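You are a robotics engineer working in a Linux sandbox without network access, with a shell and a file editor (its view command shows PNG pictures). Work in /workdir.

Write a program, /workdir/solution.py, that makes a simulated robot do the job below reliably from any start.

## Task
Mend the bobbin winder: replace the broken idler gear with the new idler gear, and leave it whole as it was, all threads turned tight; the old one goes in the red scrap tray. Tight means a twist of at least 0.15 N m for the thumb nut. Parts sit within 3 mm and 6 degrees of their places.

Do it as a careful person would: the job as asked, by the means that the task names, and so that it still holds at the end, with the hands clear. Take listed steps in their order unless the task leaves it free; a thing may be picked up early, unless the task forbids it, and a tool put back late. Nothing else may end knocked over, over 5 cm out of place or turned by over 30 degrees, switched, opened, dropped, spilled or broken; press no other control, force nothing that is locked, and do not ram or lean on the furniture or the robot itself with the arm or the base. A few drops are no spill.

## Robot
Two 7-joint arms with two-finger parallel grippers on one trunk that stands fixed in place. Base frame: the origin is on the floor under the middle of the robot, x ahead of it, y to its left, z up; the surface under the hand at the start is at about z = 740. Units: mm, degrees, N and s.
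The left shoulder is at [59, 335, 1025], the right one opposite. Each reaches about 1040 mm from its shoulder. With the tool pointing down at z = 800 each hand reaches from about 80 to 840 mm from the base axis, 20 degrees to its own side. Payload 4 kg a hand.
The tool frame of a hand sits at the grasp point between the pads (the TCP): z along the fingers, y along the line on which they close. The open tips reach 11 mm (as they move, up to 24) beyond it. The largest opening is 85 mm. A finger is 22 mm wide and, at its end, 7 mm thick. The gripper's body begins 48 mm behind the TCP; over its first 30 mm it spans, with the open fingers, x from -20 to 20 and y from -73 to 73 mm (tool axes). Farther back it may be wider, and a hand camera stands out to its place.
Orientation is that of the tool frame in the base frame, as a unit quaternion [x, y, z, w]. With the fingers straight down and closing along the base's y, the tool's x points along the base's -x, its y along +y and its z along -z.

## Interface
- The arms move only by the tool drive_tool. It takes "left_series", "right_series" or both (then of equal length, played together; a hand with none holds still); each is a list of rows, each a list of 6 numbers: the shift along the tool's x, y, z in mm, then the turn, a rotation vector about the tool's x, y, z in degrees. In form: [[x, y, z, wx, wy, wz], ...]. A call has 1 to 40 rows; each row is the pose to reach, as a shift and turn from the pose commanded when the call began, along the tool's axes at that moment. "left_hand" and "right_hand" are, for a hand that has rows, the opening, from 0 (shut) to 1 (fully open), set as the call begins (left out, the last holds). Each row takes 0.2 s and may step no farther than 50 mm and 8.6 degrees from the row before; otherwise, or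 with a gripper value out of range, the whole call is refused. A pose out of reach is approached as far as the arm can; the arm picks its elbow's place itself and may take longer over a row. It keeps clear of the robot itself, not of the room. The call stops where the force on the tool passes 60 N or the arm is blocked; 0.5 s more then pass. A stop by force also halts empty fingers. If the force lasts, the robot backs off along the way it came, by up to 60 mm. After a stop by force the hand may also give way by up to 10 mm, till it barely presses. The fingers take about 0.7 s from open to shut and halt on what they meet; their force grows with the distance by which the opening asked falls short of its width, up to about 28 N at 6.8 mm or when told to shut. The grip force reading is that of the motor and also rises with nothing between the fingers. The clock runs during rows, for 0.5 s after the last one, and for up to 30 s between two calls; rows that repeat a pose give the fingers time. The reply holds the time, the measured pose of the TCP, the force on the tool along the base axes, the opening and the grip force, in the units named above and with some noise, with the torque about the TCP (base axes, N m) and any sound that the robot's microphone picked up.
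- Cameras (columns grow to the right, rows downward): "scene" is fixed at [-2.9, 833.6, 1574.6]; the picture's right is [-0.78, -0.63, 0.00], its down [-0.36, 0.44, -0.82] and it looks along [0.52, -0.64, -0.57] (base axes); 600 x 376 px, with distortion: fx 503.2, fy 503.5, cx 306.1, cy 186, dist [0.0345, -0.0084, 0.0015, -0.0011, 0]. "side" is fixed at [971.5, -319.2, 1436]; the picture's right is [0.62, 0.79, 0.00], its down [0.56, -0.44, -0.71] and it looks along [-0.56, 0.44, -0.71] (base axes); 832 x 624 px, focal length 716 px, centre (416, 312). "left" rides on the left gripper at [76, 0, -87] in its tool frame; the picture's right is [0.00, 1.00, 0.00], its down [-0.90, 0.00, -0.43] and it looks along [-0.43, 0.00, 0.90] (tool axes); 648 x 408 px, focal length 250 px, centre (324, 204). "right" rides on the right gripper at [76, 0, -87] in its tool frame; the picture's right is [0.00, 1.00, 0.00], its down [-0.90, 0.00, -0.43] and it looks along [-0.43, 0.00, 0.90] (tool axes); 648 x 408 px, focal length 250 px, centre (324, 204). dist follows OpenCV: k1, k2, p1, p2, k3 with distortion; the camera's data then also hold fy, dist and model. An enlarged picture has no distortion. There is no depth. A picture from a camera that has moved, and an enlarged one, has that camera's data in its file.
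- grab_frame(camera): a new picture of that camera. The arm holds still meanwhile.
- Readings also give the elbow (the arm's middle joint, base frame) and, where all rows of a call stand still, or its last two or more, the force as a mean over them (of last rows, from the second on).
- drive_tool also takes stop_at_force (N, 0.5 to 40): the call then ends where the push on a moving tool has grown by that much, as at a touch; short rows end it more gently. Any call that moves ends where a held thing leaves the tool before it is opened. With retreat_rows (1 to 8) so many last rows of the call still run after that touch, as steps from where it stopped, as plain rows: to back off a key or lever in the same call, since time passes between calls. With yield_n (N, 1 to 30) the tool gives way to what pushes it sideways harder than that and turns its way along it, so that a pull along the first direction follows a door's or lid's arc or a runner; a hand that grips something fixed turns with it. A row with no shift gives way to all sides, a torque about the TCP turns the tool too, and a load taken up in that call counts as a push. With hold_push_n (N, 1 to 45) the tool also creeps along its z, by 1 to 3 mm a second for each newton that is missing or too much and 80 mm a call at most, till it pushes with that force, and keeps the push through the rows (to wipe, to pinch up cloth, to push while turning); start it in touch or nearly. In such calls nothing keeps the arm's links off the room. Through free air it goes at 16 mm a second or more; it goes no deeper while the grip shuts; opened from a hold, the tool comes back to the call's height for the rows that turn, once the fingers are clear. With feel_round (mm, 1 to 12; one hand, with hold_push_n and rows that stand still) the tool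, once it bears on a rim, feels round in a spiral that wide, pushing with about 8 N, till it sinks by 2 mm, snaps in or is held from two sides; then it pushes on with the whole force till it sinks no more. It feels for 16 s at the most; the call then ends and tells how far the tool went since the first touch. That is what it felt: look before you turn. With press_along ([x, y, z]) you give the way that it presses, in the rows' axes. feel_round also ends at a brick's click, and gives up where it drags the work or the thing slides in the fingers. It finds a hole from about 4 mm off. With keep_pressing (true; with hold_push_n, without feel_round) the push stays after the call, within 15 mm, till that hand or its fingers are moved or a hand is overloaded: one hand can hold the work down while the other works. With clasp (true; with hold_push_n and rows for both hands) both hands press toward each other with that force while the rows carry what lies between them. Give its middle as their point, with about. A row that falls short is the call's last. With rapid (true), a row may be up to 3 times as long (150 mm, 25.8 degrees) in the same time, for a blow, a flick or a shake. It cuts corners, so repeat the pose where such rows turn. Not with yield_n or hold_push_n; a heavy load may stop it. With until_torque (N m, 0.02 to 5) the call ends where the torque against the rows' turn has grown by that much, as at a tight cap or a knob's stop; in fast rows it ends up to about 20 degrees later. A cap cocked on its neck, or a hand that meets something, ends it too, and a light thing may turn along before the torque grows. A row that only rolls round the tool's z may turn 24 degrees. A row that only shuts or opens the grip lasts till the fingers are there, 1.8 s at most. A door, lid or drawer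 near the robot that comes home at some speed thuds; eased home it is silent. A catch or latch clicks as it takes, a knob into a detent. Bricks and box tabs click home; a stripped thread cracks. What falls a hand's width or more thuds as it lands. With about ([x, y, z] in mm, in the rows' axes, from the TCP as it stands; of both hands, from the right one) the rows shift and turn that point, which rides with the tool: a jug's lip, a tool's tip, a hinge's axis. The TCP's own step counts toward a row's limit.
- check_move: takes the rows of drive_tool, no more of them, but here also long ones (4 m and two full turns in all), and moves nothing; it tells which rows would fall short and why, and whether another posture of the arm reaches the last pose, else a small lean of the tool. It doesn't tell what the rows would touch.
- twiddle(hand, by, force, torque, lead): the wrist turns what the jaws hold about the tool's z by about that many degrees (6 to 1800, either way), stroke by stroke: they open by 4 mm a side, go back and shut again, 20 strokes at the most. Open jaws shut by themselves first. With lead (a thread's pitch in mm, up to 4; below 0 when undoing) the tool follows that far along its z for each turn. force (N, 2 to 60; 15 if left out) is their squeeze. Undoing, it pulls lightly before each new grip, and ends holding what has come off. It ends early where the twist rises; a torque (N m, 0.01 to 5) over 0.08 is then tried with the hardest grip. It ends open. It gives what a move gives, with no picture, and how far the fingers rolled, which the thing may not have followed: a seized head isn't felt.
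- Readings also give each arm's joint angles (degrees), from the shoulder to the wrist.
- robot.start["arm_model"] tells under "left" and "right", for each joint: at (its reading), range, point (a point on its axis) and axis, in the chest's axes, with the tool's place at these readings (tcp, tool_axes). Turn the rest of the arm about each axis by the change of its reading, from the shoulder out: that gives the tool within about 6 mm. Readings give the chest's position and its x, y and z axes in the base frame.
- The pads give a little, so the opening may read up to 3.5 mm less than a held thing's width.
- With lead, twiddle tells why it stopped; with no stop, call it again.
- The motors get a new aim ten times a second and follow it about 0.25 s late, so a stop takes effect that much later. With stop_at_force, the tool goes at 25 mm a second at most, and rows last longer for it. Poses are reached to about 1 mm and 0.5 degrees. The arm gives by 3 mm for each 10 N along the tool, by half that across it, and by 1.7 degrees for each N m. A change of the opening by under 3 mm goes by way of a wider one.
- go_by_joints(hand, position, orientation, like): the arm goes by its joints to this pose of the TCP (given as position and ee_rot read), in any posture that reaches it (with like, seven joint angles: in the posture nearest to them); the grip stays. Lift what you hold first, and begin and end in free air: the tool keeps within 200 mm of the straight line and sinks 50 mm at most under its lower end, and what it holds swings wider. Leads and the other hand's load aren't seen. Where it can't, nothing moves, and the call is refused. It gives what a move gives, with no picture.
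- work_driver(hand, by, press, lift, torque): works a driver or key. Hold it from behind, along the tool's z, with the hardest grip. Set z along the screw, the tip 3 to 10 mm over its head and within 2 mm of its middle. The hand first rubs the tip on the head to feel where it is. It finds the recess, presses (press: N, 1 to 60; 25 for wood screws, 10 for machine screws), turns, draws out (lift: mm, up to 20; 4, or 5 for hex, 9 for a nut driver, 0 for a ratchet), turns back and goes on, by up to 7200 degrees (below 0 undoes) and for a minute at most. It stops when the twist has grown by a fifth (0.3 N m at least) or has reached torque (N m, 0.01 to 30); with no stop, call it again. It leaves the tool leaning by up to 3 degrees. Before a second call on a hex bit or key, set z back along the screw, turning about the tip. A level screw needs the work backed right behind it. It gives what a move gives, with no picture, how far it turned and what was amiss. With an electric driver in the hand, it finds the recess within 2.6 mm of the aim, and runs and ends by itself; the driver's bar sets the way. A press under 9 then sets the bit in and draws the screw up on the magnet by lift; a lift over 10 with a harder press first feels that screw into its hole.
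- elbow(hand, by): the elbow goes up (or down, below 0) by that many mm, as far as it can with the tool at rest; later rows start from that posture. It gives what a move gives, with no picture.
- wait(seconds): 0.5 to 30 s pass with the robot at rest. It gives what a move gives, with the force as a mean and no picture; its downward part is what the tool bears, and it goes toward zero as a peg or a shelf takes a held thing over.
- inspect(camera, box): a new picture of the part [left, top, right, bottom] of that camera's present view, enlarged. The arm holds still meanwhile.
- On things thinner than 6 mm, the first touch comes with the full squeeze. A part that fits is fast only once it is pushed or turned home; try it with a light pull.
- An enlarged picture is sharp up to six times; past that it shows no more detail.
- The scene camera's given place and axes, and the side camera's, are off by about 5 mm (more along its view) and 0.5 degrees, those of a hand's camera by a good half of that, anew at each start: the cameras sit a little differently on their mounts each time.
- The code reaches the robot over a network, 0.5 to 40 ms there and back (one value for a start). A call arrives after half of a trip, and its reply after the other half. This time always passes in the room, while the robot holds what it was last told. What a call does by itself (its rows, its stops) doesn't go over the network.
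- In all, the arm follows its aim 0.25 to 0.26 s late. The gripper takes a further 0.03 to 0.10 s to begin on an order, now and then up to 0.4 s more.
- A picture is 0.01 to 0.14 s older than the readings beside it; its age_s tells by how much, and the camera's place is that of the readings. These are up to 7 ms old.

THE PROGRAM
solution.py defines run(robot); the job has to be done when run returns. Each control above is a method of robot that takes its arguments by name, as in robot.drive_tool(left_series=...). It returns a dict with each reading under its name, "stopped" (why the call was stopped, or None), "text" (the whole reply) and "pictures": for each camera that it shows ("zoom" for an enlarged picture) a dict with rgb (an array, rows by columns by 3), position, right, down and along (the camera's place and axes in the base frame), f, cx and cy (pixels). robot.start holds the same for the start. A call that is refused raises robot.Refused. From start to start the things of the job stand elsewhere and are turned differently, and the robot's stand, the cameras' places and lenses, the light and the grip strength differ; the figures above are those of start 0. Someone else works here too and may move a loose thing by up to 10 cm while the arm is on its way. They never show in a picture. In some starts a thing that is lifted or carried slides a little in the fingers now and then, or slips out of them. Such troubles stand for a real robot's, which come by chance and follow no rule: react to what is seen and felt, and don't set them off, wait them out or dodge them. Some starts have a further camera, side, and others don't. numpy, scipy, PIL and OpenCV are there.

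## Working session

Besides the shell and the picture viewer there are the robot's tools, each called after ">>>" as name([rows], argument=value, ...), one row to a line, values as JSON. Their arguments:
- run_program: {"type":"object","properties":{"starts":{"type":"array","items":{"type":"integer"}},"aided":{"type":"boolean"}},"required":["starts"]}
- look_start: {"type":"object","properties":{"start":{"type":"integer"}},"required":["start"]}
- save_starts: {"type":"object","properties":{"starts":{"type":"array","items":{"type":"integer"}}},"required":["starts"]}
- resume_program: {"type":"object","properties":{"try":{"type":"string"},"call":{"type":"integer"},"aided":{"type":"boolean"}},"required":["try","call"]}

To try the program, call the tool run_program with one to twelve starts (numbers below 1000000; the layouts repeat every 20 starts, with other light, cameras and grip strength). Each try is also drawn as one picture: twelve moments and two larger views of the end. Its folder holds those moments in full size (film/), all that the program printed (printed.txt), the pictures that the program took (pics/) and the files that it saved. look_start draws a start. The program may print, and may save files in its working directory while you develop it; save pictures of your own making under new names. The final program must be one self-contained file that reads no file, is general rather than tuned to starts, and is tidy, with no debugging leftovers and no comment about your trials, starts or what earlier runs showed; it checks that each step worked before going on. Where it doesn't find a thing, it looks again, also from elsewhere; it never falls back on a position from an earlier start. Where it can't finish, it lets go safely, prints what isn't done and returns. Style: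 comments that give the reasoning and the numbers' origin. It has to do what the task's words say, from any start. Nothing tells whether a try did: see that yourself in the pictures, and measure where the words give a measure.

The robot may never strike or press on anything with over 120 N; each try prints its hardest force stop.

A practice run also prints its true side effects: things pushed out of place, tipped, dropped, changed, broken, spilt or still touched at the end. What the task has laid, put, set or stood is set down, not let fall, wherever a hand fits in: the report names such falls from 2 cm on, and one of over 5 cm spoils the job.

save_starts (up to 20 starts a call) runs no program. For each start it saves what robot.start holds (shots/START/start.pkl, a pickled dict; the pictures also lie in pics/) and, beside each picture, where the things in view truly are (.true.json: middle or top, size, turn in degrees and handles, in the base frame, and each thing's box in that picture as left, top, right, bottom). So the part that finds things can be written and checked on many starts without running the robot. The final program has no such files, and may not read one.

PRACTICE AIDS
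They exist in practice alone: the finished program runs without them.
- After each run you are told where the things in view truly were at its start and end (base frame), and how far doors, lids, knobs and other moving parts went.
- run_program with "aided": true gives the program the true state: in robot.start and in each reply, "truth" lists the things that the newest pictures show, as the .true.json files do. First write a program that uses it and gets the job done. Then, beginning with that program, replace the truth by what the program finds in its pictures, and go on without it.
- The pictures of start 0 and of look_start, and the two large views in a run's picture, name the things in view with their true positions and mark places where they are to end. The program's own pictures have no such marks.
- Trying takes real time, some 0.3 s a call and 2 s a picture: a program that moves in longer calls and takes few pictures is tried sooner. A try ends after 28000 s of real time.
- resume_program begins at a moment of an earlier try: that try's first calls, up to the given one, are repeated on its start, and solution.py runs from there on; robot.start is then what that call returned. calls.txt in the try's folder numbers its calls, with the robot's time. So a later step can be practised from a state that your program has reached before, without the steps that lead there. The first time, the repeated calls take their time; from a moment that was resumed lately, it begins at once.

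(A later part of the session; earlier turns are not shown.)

```bash
cd /workdir; cat dev/vis0.py; cat dev/e6.py dev/e7.py
```

```text
"""dev tool: bundle adjustment of outlines with free dimensions"""
import json, glob, math, numpy as np, cv2
from scipy.spatial.transform import Rotation as Rot
from scipy.optimize import least_squares
def load(path):
    c=json.load(open(path+'.json')); c['rgb']=cv2.imread(path+'.png')[:,:,::-1].copy(); c['name']=path; return c
def Rz(d): return Rot.from_euler('z',d,degrees=True).as_matrix()
class V:
    def __init__(s,pic):
        s.pic=pic; s.img=cv2.GaussianBlur(pic['rgb'].astype(np.float32),(0,0),0.7)
        U,_,Vt=np.linalg.svd(np.array([pic['right'],pic['down'],pic['along']]).T); s.C0=U@Vt; s.p0=np.array(pic['position'],float)
        s.f=pic['f']; s.c=np.array([pic['cx'],pic['cy']])-0.5
    def proj(s,P,m):
        C=s.C0@Rot.from_rotvec(m[3:6],degrees=True).as_matrix(); q=(P-s.p0-s.C0@m[:3])@C
        return s.c+s.f*(1+(m[6] if len(m)>6 else 0))*q[:,:2]/q[:,2:], q[:,2]
def ring(r,z,u=0,v=0,n=48,ph=0):
    a=np.arange(n)*2*np.pi/n+ph; return np.c_[u+r*np.cos(a),v+r*np.sin(a),np.full(n,z)]
def lathe(prof,u=0,v=0,n=48,ph=0): return np.vstack([ring(r,z,u,v,n,ph) for r,z in prof])
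def rbox(a,b,z0,z1,r):
    P=[]
    for sx in (1,-1):
      for sy in (1,-1):
        for z,sz in ((z0+r,-1),(z1-r,1)):
          for el in np.radians([0,22.5,45,67.5,90]):
            for az in np.radians([0,30,60,90]):
                P.append([sx*(a-r+r*np.cos(el)*np.cos(az)),sy*(b-r+r*np.cos(el)*np.sin(az)),z+sz*r*np.sin(el)])
    return np.array(P)
def outline(uv,step):
    h=cv2.convexHull(uv.astype(np.float32),returnPoints=False)[:,0]; i,j=h,np.roll(h,-1)
    d=uv[j]-uv[i]; L=np.hypot(*d.T); cum=np.r_[0,np.cumsum(L)]; s=np.arange(step/2,cum[-1],step)
    k=np.searchsorted(cum,s)-1; t=(s-cum[k])/L[k]; n=np.c_[d[k,1],-d[k,0]]/L[k,None]
    return i[k],j[k],t,n
CH={'teal':(-1,1,0),'dark':(-.33,-.33,-.33),'light':(.33,.33,.33),'grey':(-.5,-.5,1),'any':None,'red':(1,0,0),'brass':(1,0,-1),'brown':(1,-1,0)}
def search(v,uv,n,rng,ch,thr):
    o=np.arange(-rng-2,rng+2.01,0.5); tn=np.c_[-n[:,1],n[:,0]]; prof=0
    for k in (-1.5,0,1.5):
        g=(uv+k*tn)[:,None]+o[None,:,None]*n[:,None]; prof=prof+cv2.remap(v.img,g[...,0].astype(np.float32),g[...,1].astype(np.float32),cv2.INTER_LINEAR,borderMode=cv2.BORDER_REPLICATE)/3
    d=prof[:,:-4]-prof[:,4:]; s=np.linalg.norm(d,axis=2)/1.73 if CH[ch] is None else d@np.array(CH[ch]); oo=o[2:-2]
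    pk=(s[:,1:-1]>=s[:,:-2])&(s[:,1:-1]>s[:,2:]); w=np.where(pk,s[:,1:-1]*np.exp(-.5*(oo[1:-1]/rng)**2),0); k=w.argmax(1)+1; r=np.arange(len(k))
    a,b,c=s[r,k-1],s[r,k],s[r,k+1]; off=oo[k]+.25*(a-c)/np.minimum(a-2*b+c,-1e-6)
    H,W=v.img.shape[:2]; ok=(w.max(1)>thr)&(uv[:,0]>3)&(uv[:,0]<W-4)&(uv[:,1]>3)&(uv[:,1]<H-4)
    return off,ok
def ba(views,model,x,free,ranges,prior={},out=None,step=5,verbose=True):
    """model(x, vi) -> list of (name, points, channel, [occluder points])"""
    x=dict(x); M=lambda x:np.array([x.get(k,0.) for k in ('tx','ty','tz','rx','ry','rz','df')])
    x0=dict(x)
    for rng in ranges:
        obs=[]
        for vi,v in enumerate(views):
            for pi,(name,P,ch,occ) in enumerate(model(x,vi)):
                uv,z=v.proj(P,M(x))
                if z.min()<10: continue
                i,j,t,n=outline(uv,step)
                if not len(i): continue
                t=t*z[i]/(t*z[i]+(1-t)*z[j]); S=P[i]*(1-t[:,None])+P[j]*t[:,None]; q,zz=v.proj(S,M(x)); sc=zz/v.f
                off,ok=search(v,q,n,max(1.5,rng/np.median(sc)),ch,4)
                for O in occ:
                    hull=cv2.convexHull(v.proj(O,M(x))[0].astype(np.float32))
                    ok&=np.array([cv2.pointPolygonTest(hull,(float(a),float(b)),True)<-3 for a,b in q])
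                if ok.any(): obs.append((vi,pi,name,i[ok],j[ok],t[ok],n[ok],(q+off[:,None]*n)[ok],sc[ok]))
        def res(p,split=False):
            y=dict(x); y.update(zip(free,p)); ms={}; r=[]
            for vi,pi,name,i,j,t,n,m,sc in obs:
                if vi not in ms: ms[vi]=model(y,vi)
                P=ms[vi][pi][1]; r.append(((views[vi].proj(P[i]*(1-t[:,None])+P[j]*t[:,None],M(y))[0]-m)*n).sum(1)*sc)
            if split: return r
            return np.concatenate(r+[[(y[k]-x0.get(k,0))/prior.get(k,10)*0.1 for k in free]])
        o=least_squares(res,[x.get(k,0.) for k in free],loss='cauchy',f_scale=max(rng/4,0.1),max_nfev=8,diff_step=None)
        x.update(zip(free,o.x))
    rs=res(o.x,True)
    if verbose:
        print({k:round(float(x[k]),2 if k!='df' else 4) for k in free})
        st={}
        for ob,r in zip(obs,rs): st.setdefault(ob[2],[]).append(r)
        print('  ',{k:(len(np.concatenate(r)),round(float(np.median(np.concatenate(r))),2),round(float(np.median(abs(np.concatenate(r)))),2)) for k,r in st.items()})
    if out:
        ims=[]
        for vi,v in enumerate(views):
            im=v.pic['rgb'][:,:,::-1].copy()
            for ob,r in zip(obs,rs):
                if ob[0]==vi:
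                    for m,e,n,sc in zip(ob[7],r,ob[6],ob[8]):
                        cv2.circle(im,tuple(np.round((m+n*e/sc)*16).astype(int).tolist()),14,(0,255,0) if abs(e)<.15 else (255,0,0) if e>0 else (0,0,255),-1,cv2.LINE_AA,4)
            ims.append(cv2.resize(im,(648,408)))
        c=min(3,len(ims))
        while len(ims)%c: ims.append(ims[0]*0)
        cv2.imwrite(out,np.vstack([np.hstack(ims[r:r+c]) for r in range(0,len(ims),c)]))
    return x
_a=np.radians(25.5); NC=np.array([[0,1,0],[-np.cos(_a),0,-np.sin(_a)],[-np.sin(_a),0,np.cos(_a)]]).T
def toolpose(v):
    R=v.C0@NC.T; return R, v.p0-R@[76.2,0,-87]
def fingers(v,w):
    R,p=toolpose(v)
    return [np.array([[x,s*y,z] for x in (-11.5,11.5) for y,z in ((w/2-.3,24.5),(w/2+12,24.5),(w/2-.3,-20),(w/2+25,-20))])@R.T+p for s in (1,-1)]
M0=dict(tx=1.18,ty=-1.29,tz=.3,rx=.15,ry=.07,rz=.18)
POSE = (548.79, 115.13, -105.32)
def W(u, v, z):
    c, s = math.cos(math.radians(POSE[2])), math.sin(math.radians(POSE[2]))
    return np.array([POSE[0]+c*u-s*v, POSE[1]+s*u+c*v, z])
UP = np.array([0, 0, 1.])
def run(robot):
    robot = Rec(robot)
    L = Arm2(robot, 'left'); Rr = Arm2(robot, 'right')
    Rr.go([380,-380,1080])
    th = POSE[2]
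    side = lambda: robot.inspect(camera='side', box=[390, 270, 580, 420])
    def put(xy, z, op, yaw=None, lean=None, half=60):
        L.go([xy[0], xy[1], 880], yaw, lean); L.go([xy[0], xy[1], z+5])
        L.go([xy[0], xy[1], z-4], stop_at_force=3, step=2); L.show('touch')
        L.go(hand=op); L.go(L.p+60*UP, lean=0, first=0); L.show('left it')
        zoom_at(robot, L, [xy[0], xy[1], 755], half)
        L.go([xy[0], xy[1], 880])
    def at(p, yaw=None, hand=None, over=25):
        L.go([p[0], p[1], 880], yaw, hand=hand); L.go(p+over*UP); L.settle(p+over*UP)
        L.go(p, step=10); L.settle(p)
    at(W(-35,0,827), th+90, 34); L.show('at crank')
    L.go(hand=0); L.show('grip')
    L.go(L.p+16*UP, step=2); L.show('pull')
    L.go(L.p+50*UP)
    zoom_at(robot, L, L.p+[-10,0,0], 70)
    put([400, 200], 827-56, 40); tr(L.last, 'crank')
    for u, xy in ((-77, [400, 280]), (75, [460, 280])):
        y0 = th+180
        at(W(u,0,824.5), y0, 31); L.show('at nut')
        for i in range(13):
            L.go(L.p+0.5*UP, y0+180, hand=15, first=1, turn=23, rapid=True); L.show('stroke')
            if i in (0, 12): tr(L.last, 'thumb nut', 'bobbin winder bed', 'spindle gear')
            if i < 12: L.go(None, y0, hand=30, first=1, turn=23)
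        L.go(L.p+12*UP, step=2, stop_at_force=6); L.show('lift'); tr(L.last, 'thumb nut'); side()
        L.go(L.p+40*UP)
        zoom_at(robot, L, L.p-15*UP, 40)
        put(xy, 824.5-54, 40); tr(L.last, 'thumb nut')
    at(W(-1,0,810.8), th+180, 38); L.show('at plate')
    L.go(hand=0); L.show('grip')
    robot.grab_frame(camera='left')
    for i in range(4):
        L.go(L.p+7.5*UP, step=2.5, stop_at_force=10, still=2); L.show('lift'); tr(L.last, 'bridge plate', 'drive gear', 'spindle gear')
    side()
    L.go(L.p+40*UP)
    robot.grab_frame(camera='left')
    zoom_at(robot, L, W(75,0,L.p[2]-17), 35)
    zoom_at(robot, L, W(43,0,L.p[2]-17), 35)
    zoom_at(robot, L, W(-55,0,L.p[2]-17), 45)
    put([320, 120], 810.8-46, 40, half=150); tr(L.last, 'bridge plate')
    for yaw in (th+90, th+180, th+270):
        R = down(yaw)
        L.go(W(0,0,880) - R[:,0]*20, yaw)
        zoom_at(robot, L, W(0,0,790), 120 if yaw != th+180 else 170)
        zoom_at(robot, L, W(-56,0,790), 45)
        zoom_at(robot, L, W(59,0,790), 45)
    side()
    at(W(13,0,799), th+180, 32); L.show('at old')
    L.go(hand=0); L.show('grip')
    L.go(L.p+25*UP, step=2.5, stop_at_force=10); L.show('lift'); tr(L.last, 'broken idler gear', 'drive gear', 'spindle gear')
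    L.go(L.p+50*UP)
    zoom_at(robot, L, L.p-20*UP, 45); side()
    put([575, -140], 799-18, 36, yaw=45); tr(L.last, 'broken idler gear')
    for yaw in (th+180,):
        L.go(W(13,0,850), yaw)
        zoom_at(robot, L, W(13,0,770), 60)
    side()
    at(np.array([410, 50, 777.]), th+180, 40, over=60); L.show('at new')
    zoom_at(robot, L, [410, 50, 755], 45)
    L.go(hand=0); L.show('grip')
    L.go(L.p+100*UP); tr(L.last, 'idler gear')
    zoom_at(robot, L, L.p-20*UP, 45)
    L.go(W(13,0,850)); L.show('end')
POSE = (547.15+.3, 114.7-.3, -105.25)
def W(u, v, z):
    c, s = math.cos(math.radians(POSE[2])), math.sin(math.radians(POSE[2]))
    return np.array([POSE[0]+c*u-s*v, POSE[1]+s*u+c*v, z])
UP = np.array([0, 0, 1.])
def run(robot):
    robot = Rec(robot)
    th = -105.32
    L = Arm2(robot, 'left', th+180); L.p = np.array([545.36, 102.59, 850])
    side = lambda: robot.inspect(camera='side', box=[390, 270, 580, 420])
    def at(p, yaw=None, hand=None, over=25, lean=None):
        L.go([p[0], p[1], 880], yaw, lean, hand=hand); L.go(p+over*UP)
        L.go(p, step=10); L.settle(p)
    p = W(13-.62, 0, 820); L.go(p); L.settle(p); L.show('over pin')
    L.go(L.p-24*UP, step=3, stop_at_force=5); L.show('down'); tr(L.last, 'idler gear', 'drive gear', 'spindle gear'); side()
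    for i in range(4):
        if L.meas()[0][2] < 801: break
        L.go(None, L.yaw+8, turn=2, hold_push_n=5); L.p[2] = L.meas()[0][2]; L.show('turn'); tr(L.last, 'idler gear', 'drive gear', 'spindle gear')
    L.go(L.p-4*UP, step=2, stop_at_force=10); L.show('home'); tr(L.last, 'idler gear', 'drive gear', 'spindle gear')
    L.go(hand=32); L.go(L.p+50*UP); tr(L.last, 'idler gear', 'drive gear', 'spindle gear')
    zoom_at(robot, L, W(13,0,770), 45); side()
    at(np.array([320.2, 119.5, 764.8]), th+180, 38); L.go(hand=0); L.show('plate')
    L.go(L.p+110*UP)
    p = W(-1-1.22, 0, 841); L.go(p+35*UP); robot.grab_frame(camera='left'); L.go(p); L.settle(p); L.show('over studs'); tr(L.last, 'bridge plate')
    zoom_at(robot, L, W(75,0,824), 35)
    L.go(L.p-34*UP, step=3, stop_at_force=6); L.show('down'); tr(L.last, 'bridge plate', 'bobbin winder bed'); side()
    L.go(hand=38); L.go(L.p+60*UP); tr(L.last, 'bridge plate')
    for u, xy in ((-77, [401, 279.6]), (75, [460.3, 279.7])):
        y0 = th+180
        at(np.array(xy+[770.5]), y0+180, 36); L.go(hand=0); L.show('nut')
        L.go(L.p+110*UP)
        p = W(u, 0, 839); L.go(p+30*UP); L.go(p); L.settle(p); L.show('over stud'); tr(L.last, 'thumb nut')
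        zoom_at(robot, L, L.p-18*UP, 40)
        L.go(L.p-14*UP, step=2, stop_at_force=4); L.show('down'); tr(L.last, 'thumb nut'); side()
        for i in range(16):
            L.go(L.p-0.5*UP, y0, hand=0, first=1, turn=8 if i in (0, 10, 11, 12, 13, 14, 15) else 23, rapid=i not in (0, 10, 11, 12, 13, 14, 15), until_torque=0.1); L.show('stroke')
            if i in (0, 1, 2, 10, 11, 12): tr(L.last, 'thumb nut')
            if L.last['stopped']: break
            L.go(None, y0+180, hand=30, first=1, turn=23)
        for i in range(5):
            L.go(None, L.yaw-3, still=3); L.show('tighten'); note(L.last['left_wrist_torque']); tr(L.last, 'thumb nut', 'bobbin winder bed')
            if abs(L.last['left_wrist_torque'][2]) > 0.3: break
        L.go(hand=31); L.go(L.p+50*UP); side()
    yaw = th+90
    p = np.array([399.2, 200.2, 771.9]) + 18*down(yaw)[:,0]
    L.go(p+110*UP, yaw, -32, hand=36); L.go(p-35*down(yaw,-32)[:,2]); zoom_at(robot, L, p, 60); L.go(p, step=10); L.settle(p); L.go(hand=0); L.show('crank'); zoom_at(robot, L, p, 60)
    L.go(L.p+110*UP); L.go(None, yaw, 0); zoom_at(robot, L, L.p, 60); tr(L.last, 'crank')
    p = W(-35, 0, 839); L.go(p+40*UP); L.go(p); L.settle(p); L.show('over shaft'); tr(L.last, 'crank')
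    for i in range(3):
        L.go(L.p-(14 if i == 0 else 5)*UP, step=2, stop_at_force=6); L.show('press'); tr(L.last, 'crank', 'drive gear')
    L.go(L.p-3*UP, still=3); L.show('press'); tr(L.last, 'crank', 'drive gear')
    L.go(hand=36); L.go(L.p+70*UP); side()
```

View /workdir/start0/pics/000_scene.png

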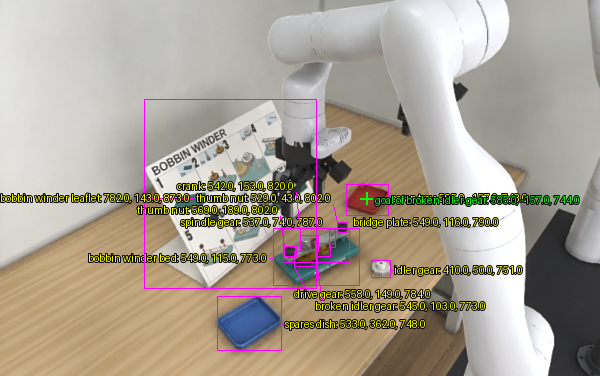

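View /workdir/start0/pics/000_side.png

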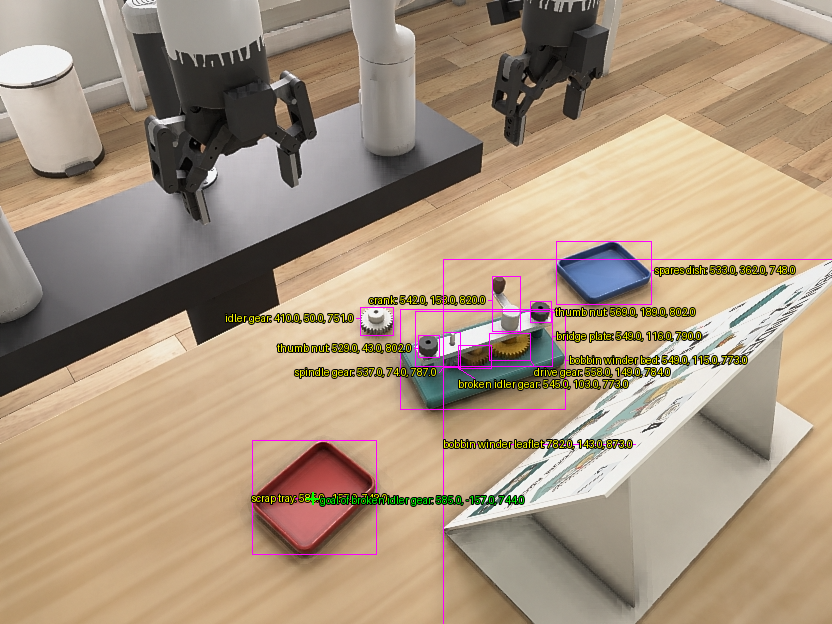

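```bash
cd /workdir; cat dev/ba1.py dev/ba2.py dev/geo.py dev/mont.py dev/lg.py; ls runs/004_start0/pics runs/007_start0/pics runs/008_start0/pics runs/003_start12/pics shots/0 shots/0/pics; ls v pics
```

```text
import sys; sys.path.insert(0,'dev')
from vis0 import *
names=[n[:-5] for n in sorted(glob.glob('runs/004_start0/pics/*zoom.json'))[:10]]+['runs/002_start0/pics/'+k for k in ('012_zoom','009_left','007_left','000_left')]+[n[:-5] for n in sorted(glob.glob('runs/006_start0/pics/*zoom.json'))[3:]]
views=[V(load(n)) for n in names]
def fingers(v,w):
    a=np.radians(25.5); N=np.array([[0,1,0],[-np.cos(a),0,-np.sin(a)],[-np.sin(a),0,np.cos(a)]]).T; R=v.C0@N.T; p=v.p0-R@[76.2,0,-87]
    return [np.array([[x,s*y,z] for x in (-14,14) for y,z in ((w/2-3,27),(w/2+12,27),(w/2-3,-20),(w/2+45,-20))])@R.T+p for s in (1,-1)]
FG=[fingers(v,85 if i<9 or 9<i<14 else 36) for i,v in enumerate(views)]
def model(x,vi):
    T=lambda P:P@Rz(x['th']).T+[x['x'],x['y'],x['z']]
    plate=np.array([[x['pu']+a*x['pa'],b*x['pb'],54.] for a in(1,-1) for b in (1,-1)]); pfull=np.vstack([plate,plate-[0,0,8]])
    nuts=[lathe([(x['nr']-x['nc'],x['nb']),(x['nr'],x['nb']+x['nc']),(x['nr'],x['nz']-x['nc']),(x['nr']-x['nc'],x['nz'])],u,n=12) for u in (x['ua'],x['ub'])]
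    hub=lathe([(11,56),(11,82)],-35); knob=lathe([(9,75),(9,103)],-35,-36); arm=np.array([[-35+a,b,z] for a in (-7,7) for b in (0,-45) for z in (76,82)])
    occ=[T(o) for o in nuts+[hub,knob,arm]]+FG[vi]
    L=[('bed',T(rbox(x['a'],x['b'],x['z0'],x['z1'],x['r'])),'teal',occ+[T(pfull)]),('plate',T(plate),'any',occ)]
    for nt,u in zip(nuts,(x['ua'],x['ub'])):
        L+=[('nut',T(nt),'dark',occ[2:]),('hole',T(ring(x['hr'],x['nz'],u,n=12)),'any',FG[vi])]
    return L
x=dict(x=548.8,y=115.1,z=740,th=-105.3,a=95,b=48,z0=1,z1=21,r=4,pu=-1,pa=88,pb=13,ua=-77,ub=75,nr=12.2,nz=70,nb=56,nc=.8,hr=3.3)
cam=['tx','ty','tz','rx','ry','rz']; pr=dict(tx=3,ty=3,tz=3,rx=.4,ry=.4,rz=.4,df=.01)
x=ba(views,model,x,['x','y','th']+cam,[6,4,2],pr,step=8)
x=ba(views,model,x,['x','y','z','th','a','b','z0','z1','r','pa','pb','nr','nz','nb','nc','hr']+cam,[1.5,1,.6,.5],pr,step=8)
x=ba(views,model,x,['x','y','z','th','a','b','z0','z1','r','pu','pa','pb','ua','ub','nr','nz','nb','nc','hr','df']+cam,[.6,.5],pr,step=8,out='v/m.jpg')
for v in views:
    y=ba([v],lambda x,vi,k=views.index(v):model(x,k),x,['x','y'],[.6,.4],verbose=False,step=8); print(v.pic['name'][5:],round(y['x']-x['x'],2),round(y['y']-x['y'],2))
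import sys; sys.path.insert(0,'dev')
from vis0 import *
views=[V(load('runs/007_start0/pics/%03d_zoom'%k)) for k in (174,175,176,179,180,181,183,184,185)]
FG=[fingers(v,40) for v in views]
def model(x,vi):
    T=lambda P:P@Rz(x['th']).T+[x['x'],x['y'],x['z']]
    studs=[T(lathe([(x['sr'],46),(x['sr'],x['sz']-x['sc']),(x['sr']-x['sc'],x['sz'])],u,n=16)) for u in (-77,75)]
    posts=[T(lathe([(x['pr'],22),(x['pr'],46)],u,n=24)) for u in (-77,75)]
    sp=T(lathe([(x['kr'],44),(x['kr'],x['kz']-1),(x['kr']-1,x['kz'])],x['ku'],n=16))
    L=[('bed',T(rbox(94.66,47.72,2.8,22,4.6)),'teal',FG[vi]+studs+posts)]
    L+=[('stud',s,'red',FG[vi]) for s in studs]+[('spindle',sp,'red',FG[vi])]
    L+=[('bore',T(ring(x['br'],x['gz'],x['gu'],x['gv'])),'dark',FG[vi]),('hub',T(lathe([(x['hr'],32),(x['hr'],x['gz']-x['hc']),(x['hr']-x['hc'],x['gz'])],x['gu'],x['gv'])),'any',FG[vi])]
    return L
x=dict(M0,x=547.4,y=114.2,z=740.5,th=-105.3,sr=3,sz=66,sc=1,pr=9,kr=3,kz=72,ku=43,br=3.5,gz=44,gu=13,gv=0,hr=11,hc=1)
x=ba(views,model,x,['x','y','th'],[3,2,1],step=6)
x=ba(views,model,x,['x','y','z','th','sr','sz','sc','kr','kz','ku','br','gz','gu','gv','hr','hc'],[1,.6,.5],step=5,out='v/m.jpg')
views=[V(load('runs/007_start0/pics/208_zoom'))]; FG=[fingers(v,36) for v in views]
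m2=lambda x,vi: model(x,vi)[:1]+model(x,vi)[3:4]+[('pintop',ring(x['pr'],x['pz'],13)@Rz(x['th']).T+[x['x'],x['y'],x['z']],'red',[])]
y=ba(views,m2,dict(x,pr=2,pz=38),['x','y','th','pr','pz'],[2,1,.5],step=3,out='v/m2.jpg')
# plate in hand
views=[V(load('runs/007_start0/pics/'+k)) for k in ('162_left','163_zoom','164_zoom','165_zoom')]; FG=[fingers(v,26) for v in views]; R,p=toolpose(views[0])
def m3(x,vi):
    T=lambda P:(P@Rot.from_euler('xyz',[x['a'],x['b'],x['c']],degrees=True).as_matrix().T*[1,-1,-1]+[x['x'],x['y'],x['z']])@R.T+p
    L=[('top',T(np.array([[a*x['pa'],b*x['pb'],0] for a in (1,-1) for b in (1,-1)])),'any',FG[vi])]
    return L+[('h%d'%k,T(ring(x['r%d'%k],0,x['u%d'%k])),'any',FG[vi]) for k in range(4)]
x=dict(M0,x=0,y=0,z=17,a=0,b=0,c=0,pa=88,pb=13,r0=3.7,r1=6,r2=3.7,r3=3.7,u0=-76,u1=-34,u2=44,u3=76)
x=ba(views,m3,x,['x','y','z','b','c'],[3,2,1])
x=ba(views,m3,x,['x','y','z','b','c','pb','r0','r1','r2','r3','u0','u1','u2','u3'],[1,.6,.4],out='v/m3.jpg')
# gear and nut in hand
for k,w in (('225_zoom',22),('198_zoom',22),('222_zoom',40)):
  views=[V(load('runs/007_start0/pics/'+k))]; FG=[fingers(v,w) for v in views]; R,p=toolpose(views[0])
  def m4(x,vi):
    T=lambda P:(P*[1,-1,-1]+[x['x'],x['y'],x['z']])@R.T+p
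    return [('bore',T(ring(x['br'],0)),'dark',[])]
  x=ba(views,m4,dict(M0,x=0,y=0,z=p[2]-762.3 if w==40 else 15,br=3.5),['x','y','br'],[2,1,.5],step=3); print(p)
import pickle, json, glob, numpy as np
from scipy.optimize import least_squares
from scipy.spatial.transform import Rotation as Rot
names=['bobbin winder bed','bridge plate','broken idler gear','crank','drive gear','spindle gear','nutA','nutB']
D=[]
for i in range(20):
    seen={}
    for f in glob.glob(f'shots/{i}/pics/*.true.json'):
        for t in json.load(open(f))['things']:
            if 'centre' not in t: continue
            n=t['name']
            if n=='thumb nut': n='nutA' if t['centre'][1]>seen['bobbin winder bed']['centre'][1] else 'nutB'
            seen[n]=t
    D.append(seen)
    s=pickle.load(open(f'shots/{i}/start.pkl','rb'))
    for c in ('left','right'):
        p=s['pictures'][c]; R=Rot.from_quat(s[c+'_ee_rot']).as_matrix()
        print(i,c,np.round(R.T@(p['position']-s[c+'_position']),1),np.round(R.T@p['along'],3),p['f'],p['cx'],p['cy'],p.get('dist'),p['rgb'].shape, end=' | ')
    print([(c,s['pictures'][c]['rgb'].shape[:2],s['pictures'][c]['f'],s['pictures'][c].get('model')) for c in ('scene','side')])
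def res(x):
    g=np.vstack([[0,0],x[:14].reshape(7,2)]); P=x[14:].reshape(20,3); r=[]
    for d,p in zip(D,P):
        c,s=np.cos(p[2]),np.sin(p[2])
        for n,q in zip(names,g):
            r+=list(p[:2]+[c*q[0]-s*q[1],s*q[0]+c*q[1]]-d[n]['centre'][:2])
        r.append(np.degrees(p[2])-d[names[0]]['yaw'])
    return r
x0=np.r_[np.zeros(14),np.ravel([d[names[0]]['centre'][:2]+[np.radians(d[names[0]]['yaw'])] for d in D])]
o=least_squares(res,x0); print(dict(zip(names[1:],np.round(o.x[:14].reshape(7,2),2).tolist())), np.std(o.fun))
P=o.x[14:].reshape(20,3).copy(); P[:,2]=np.degrees(P[:,2]); np.save('dev/true_pose.npy',P); print(np.round(P,2))
import sys, cv2, numpy as np
out, cols = sys.argv[1], int(sys.argv[2])
ims=[cv2.imread(f) for f in sys.argv[3:]]
h,w=ims[0].shape[:2]
ims=[cv2.resize(i,(w,h)) for i in ims]
for i,f in zip(ims,sys.argv[3:]): cv2.putText(i,f.split('/')[-1][:-4],(4,14),0,0.5,(255,0,255),1)
while len(ims)%cols: ims.append(ims[0]*0)
cv2.imwrite(out,np.vstack([np.hstack(ims[r:r+cols]) for r in range(0,len(ims),cols)]))
import sys, json, numpy as np
from scipy.spatial.transform import Rotation as Rot
lo,hi=int(sys.argv[2]),int(sys.argv[3]); S=sys.argv[4] if len(sys.argv)>4 else 'left'
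for l in open(sys.argv[1]+'/log.txt'):
    d=json.loads(l); r=d['r']
    if not lo<=d['n']<=hi: continue
    if S+'_position' not in r or d['call'] in ('inspect','grab_frame'): print(d['n'],d['call']); continue
    R=Rot.from_quat(r[S+'_ee_rot']).as_matrix()
    ex=[x[:130] for x in r['text'].split('\n') if not x.startswith(('left_','right_','chest','time','left joints','right joints'))]
    print(d['n'],r['time'],r[S+'_position'],round(np.degrees(np.arctan2(-R[1,0],-R[0,0]))),[round(x) for x in r[S+'_joint angles']],r[S+'_contact_force'],r[S+'_wrist_torque'][2],r[S+'_opening'],r[S+'_grasp_force'],ex or '',[(t['centre'],t['tilt']) for t in r.get('truth',[]) if len(sys.argv)>5 and t['name']==sys.argv[5]] or '')
runs/003_start12/pics:
000_left.json
000_left.png
000_right.json
000_right.png
000_scene.json
000_scene.png
000_side.json
000_side.png
003_scene.json
003_scene.png
004_zoom.json
004_zoom.png
005_zoom.json
005_zoom.png
006_zoom.json
006_zoom.png
007_zoom.json
007_zoom.png
008_zoom.json
008_zoom.png
009_zoom.json
009_zoom.png

runs/004_start0/pics:
000_left.json
000_left.png
000_right.json
000_right.png
000_scene.json
000_scene.png
000_side.json
000_side.png
003_zoom.json
003_zoom.png
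004_zoom.json
004_zoom.png
005_zoom.json
005_zoom.png
008_zoom.json
008_zoom.png
009_zoom.json
009_zoom.png
010_zoom.json
010_zoom.png
012_zoom.json
012_zoom.png
013_zoom.json
013_zoom.png
014_zoom.json
014_zoom.png
018_zoom.json
018_zoom.png
021_zoom.json
021_zoom.png
022_zoom.json
022_zoom.png
033_zoom.json
033_zoom.png
034_zoom.json
034_zoom.png
036_zoom.json
036_zoom.png
037_zoom.json
037_zoom.png
038_zoom.json
038_zoom.png

runs/007_start0/pics:
000_left.json
000_left.png
000_right.json
000_right.png
000_scene.json
000_scene.png
000_side.json
000_side.png
018_zoom.json
018_zoom.png
026_zoom.json
026_zoom.png
079_zoom.json
079_zoom.png
081_zoom.json
081_zoom.png
088_zoom.json
088_zoom.png
134_zoom.json
134_zoom.png
136_zoom.json
136_zoom.png
142_zoom.json
142_zoom.png
154_left.json
154_left.png
159_zoom.json
159_zoom.png
162_left.json
162_left.png
163_zoom.json
163_zoom.png
164_zoom.json
164_zoom.png
165_zoom.json
165_zoom.png
171_zoom.json
171_zoom.png
174_zoom.json
174_zoom.png
175_zoom.json
175_zoom.png
176_zoom.json
176_zoom.png
179_zoom.json
179_zoom.png
180_zoom.json
180_zoom.png
181_zoom.json
181_zoom.png
183_zoom.json
183_zoom.png
184_zoom.json
184_zoom.png
185_zoom.json
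185_zoom.png
186_zoom.json
186_zoom.png
198_zoom.json
198_zoom.png
199_zoom.json
199_zoom.png
205_zoom.json
205_zoom.png
208_zoom.json
208_zoom.png
209_zoom.json
209_zoom.png
222_zoom.json
222_zoom.png
225_zoom.json
225_zoom.png

runs/008_start0/pics:
235_zoom.json
235_zoom.png
239_zoom.json
239_zoom.png
240_zoom.json
240_zoom.png
251_left.json
251_left.png
258_zoom.json
258_zoom.png
260_zoom.json
260_zoom.png
279_zoom.json
279_zoom.png
281_zoom.json
281_zoom.png
316_zoom.json
316_zoom.png
333_zoom.json
333_zoom.png
335_zoom.json
335_zoom.png
374_zoom.json
374_zoom.png
377_zoom.json
377_zoom.png
384_zoom.json
384_zoom.png
387_zoom.json
387_zoom.png
401_zoom.json
401_zoom.png

shots/0:
pics
start.pkl

shots/0/pics:
000_left.json
000_left.png
000_left.true.json
000_right.json
000_right.png
000_right.true.json
000_scene.json
000_scene.png
000_scene.true.json
000_side.json
000_side.png
000_side.true.json
pics:

v:
left0.jpg
left1.jpg
m.jpg
m2.jpg
m3.jpg
right0.jpg
right1.jpg
scene0.jpg
scene1.jpg
```

```bash
cd /workdir; P=runs/007_start0/pics; python dev/mont.py v/a.jpg 3 $P/018_zoom.png $P/026_zoom.png $P/079_zoom.png $P/081_zoom.png $P/088_zoom.png $P/154_left.png $P/162_left.png $P/163_zoom.png $P/165_zoom.png $P/171_zoom.png $P/174_zoom.png $P/179_zoom.png; python dev/mont.py v/b.jpg 3 $P/180_zoom.png $P/181_zoom.png $P/183_zoom.png $P/198_zoom.png $P/205_zoom.png $P/208_zoom.png $P/222_zoom.png $P/225_zoom.png runs/008_start0/pics/239_zoom.png runs/008_start0/pics/279_zoom.png runs/008_start0/pics/384_zoom.png runs/008_start0/pics/387_zoom.png;  P=runs/004_start0/pics; python dev/mont.py v/c.jpg 3 $P/000_left.png $P/003_zoom.png $P/004_zoom.png $P/005_zoom.png $P/008_zoom.png $P/012_zoom.png $P/018_zoom.png $P/021_zoom.png $P/033_zoom.png $P/034_zoom.png $P/036_zoom.png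 $P/037_zoom.png
```

```text
(no output)
```

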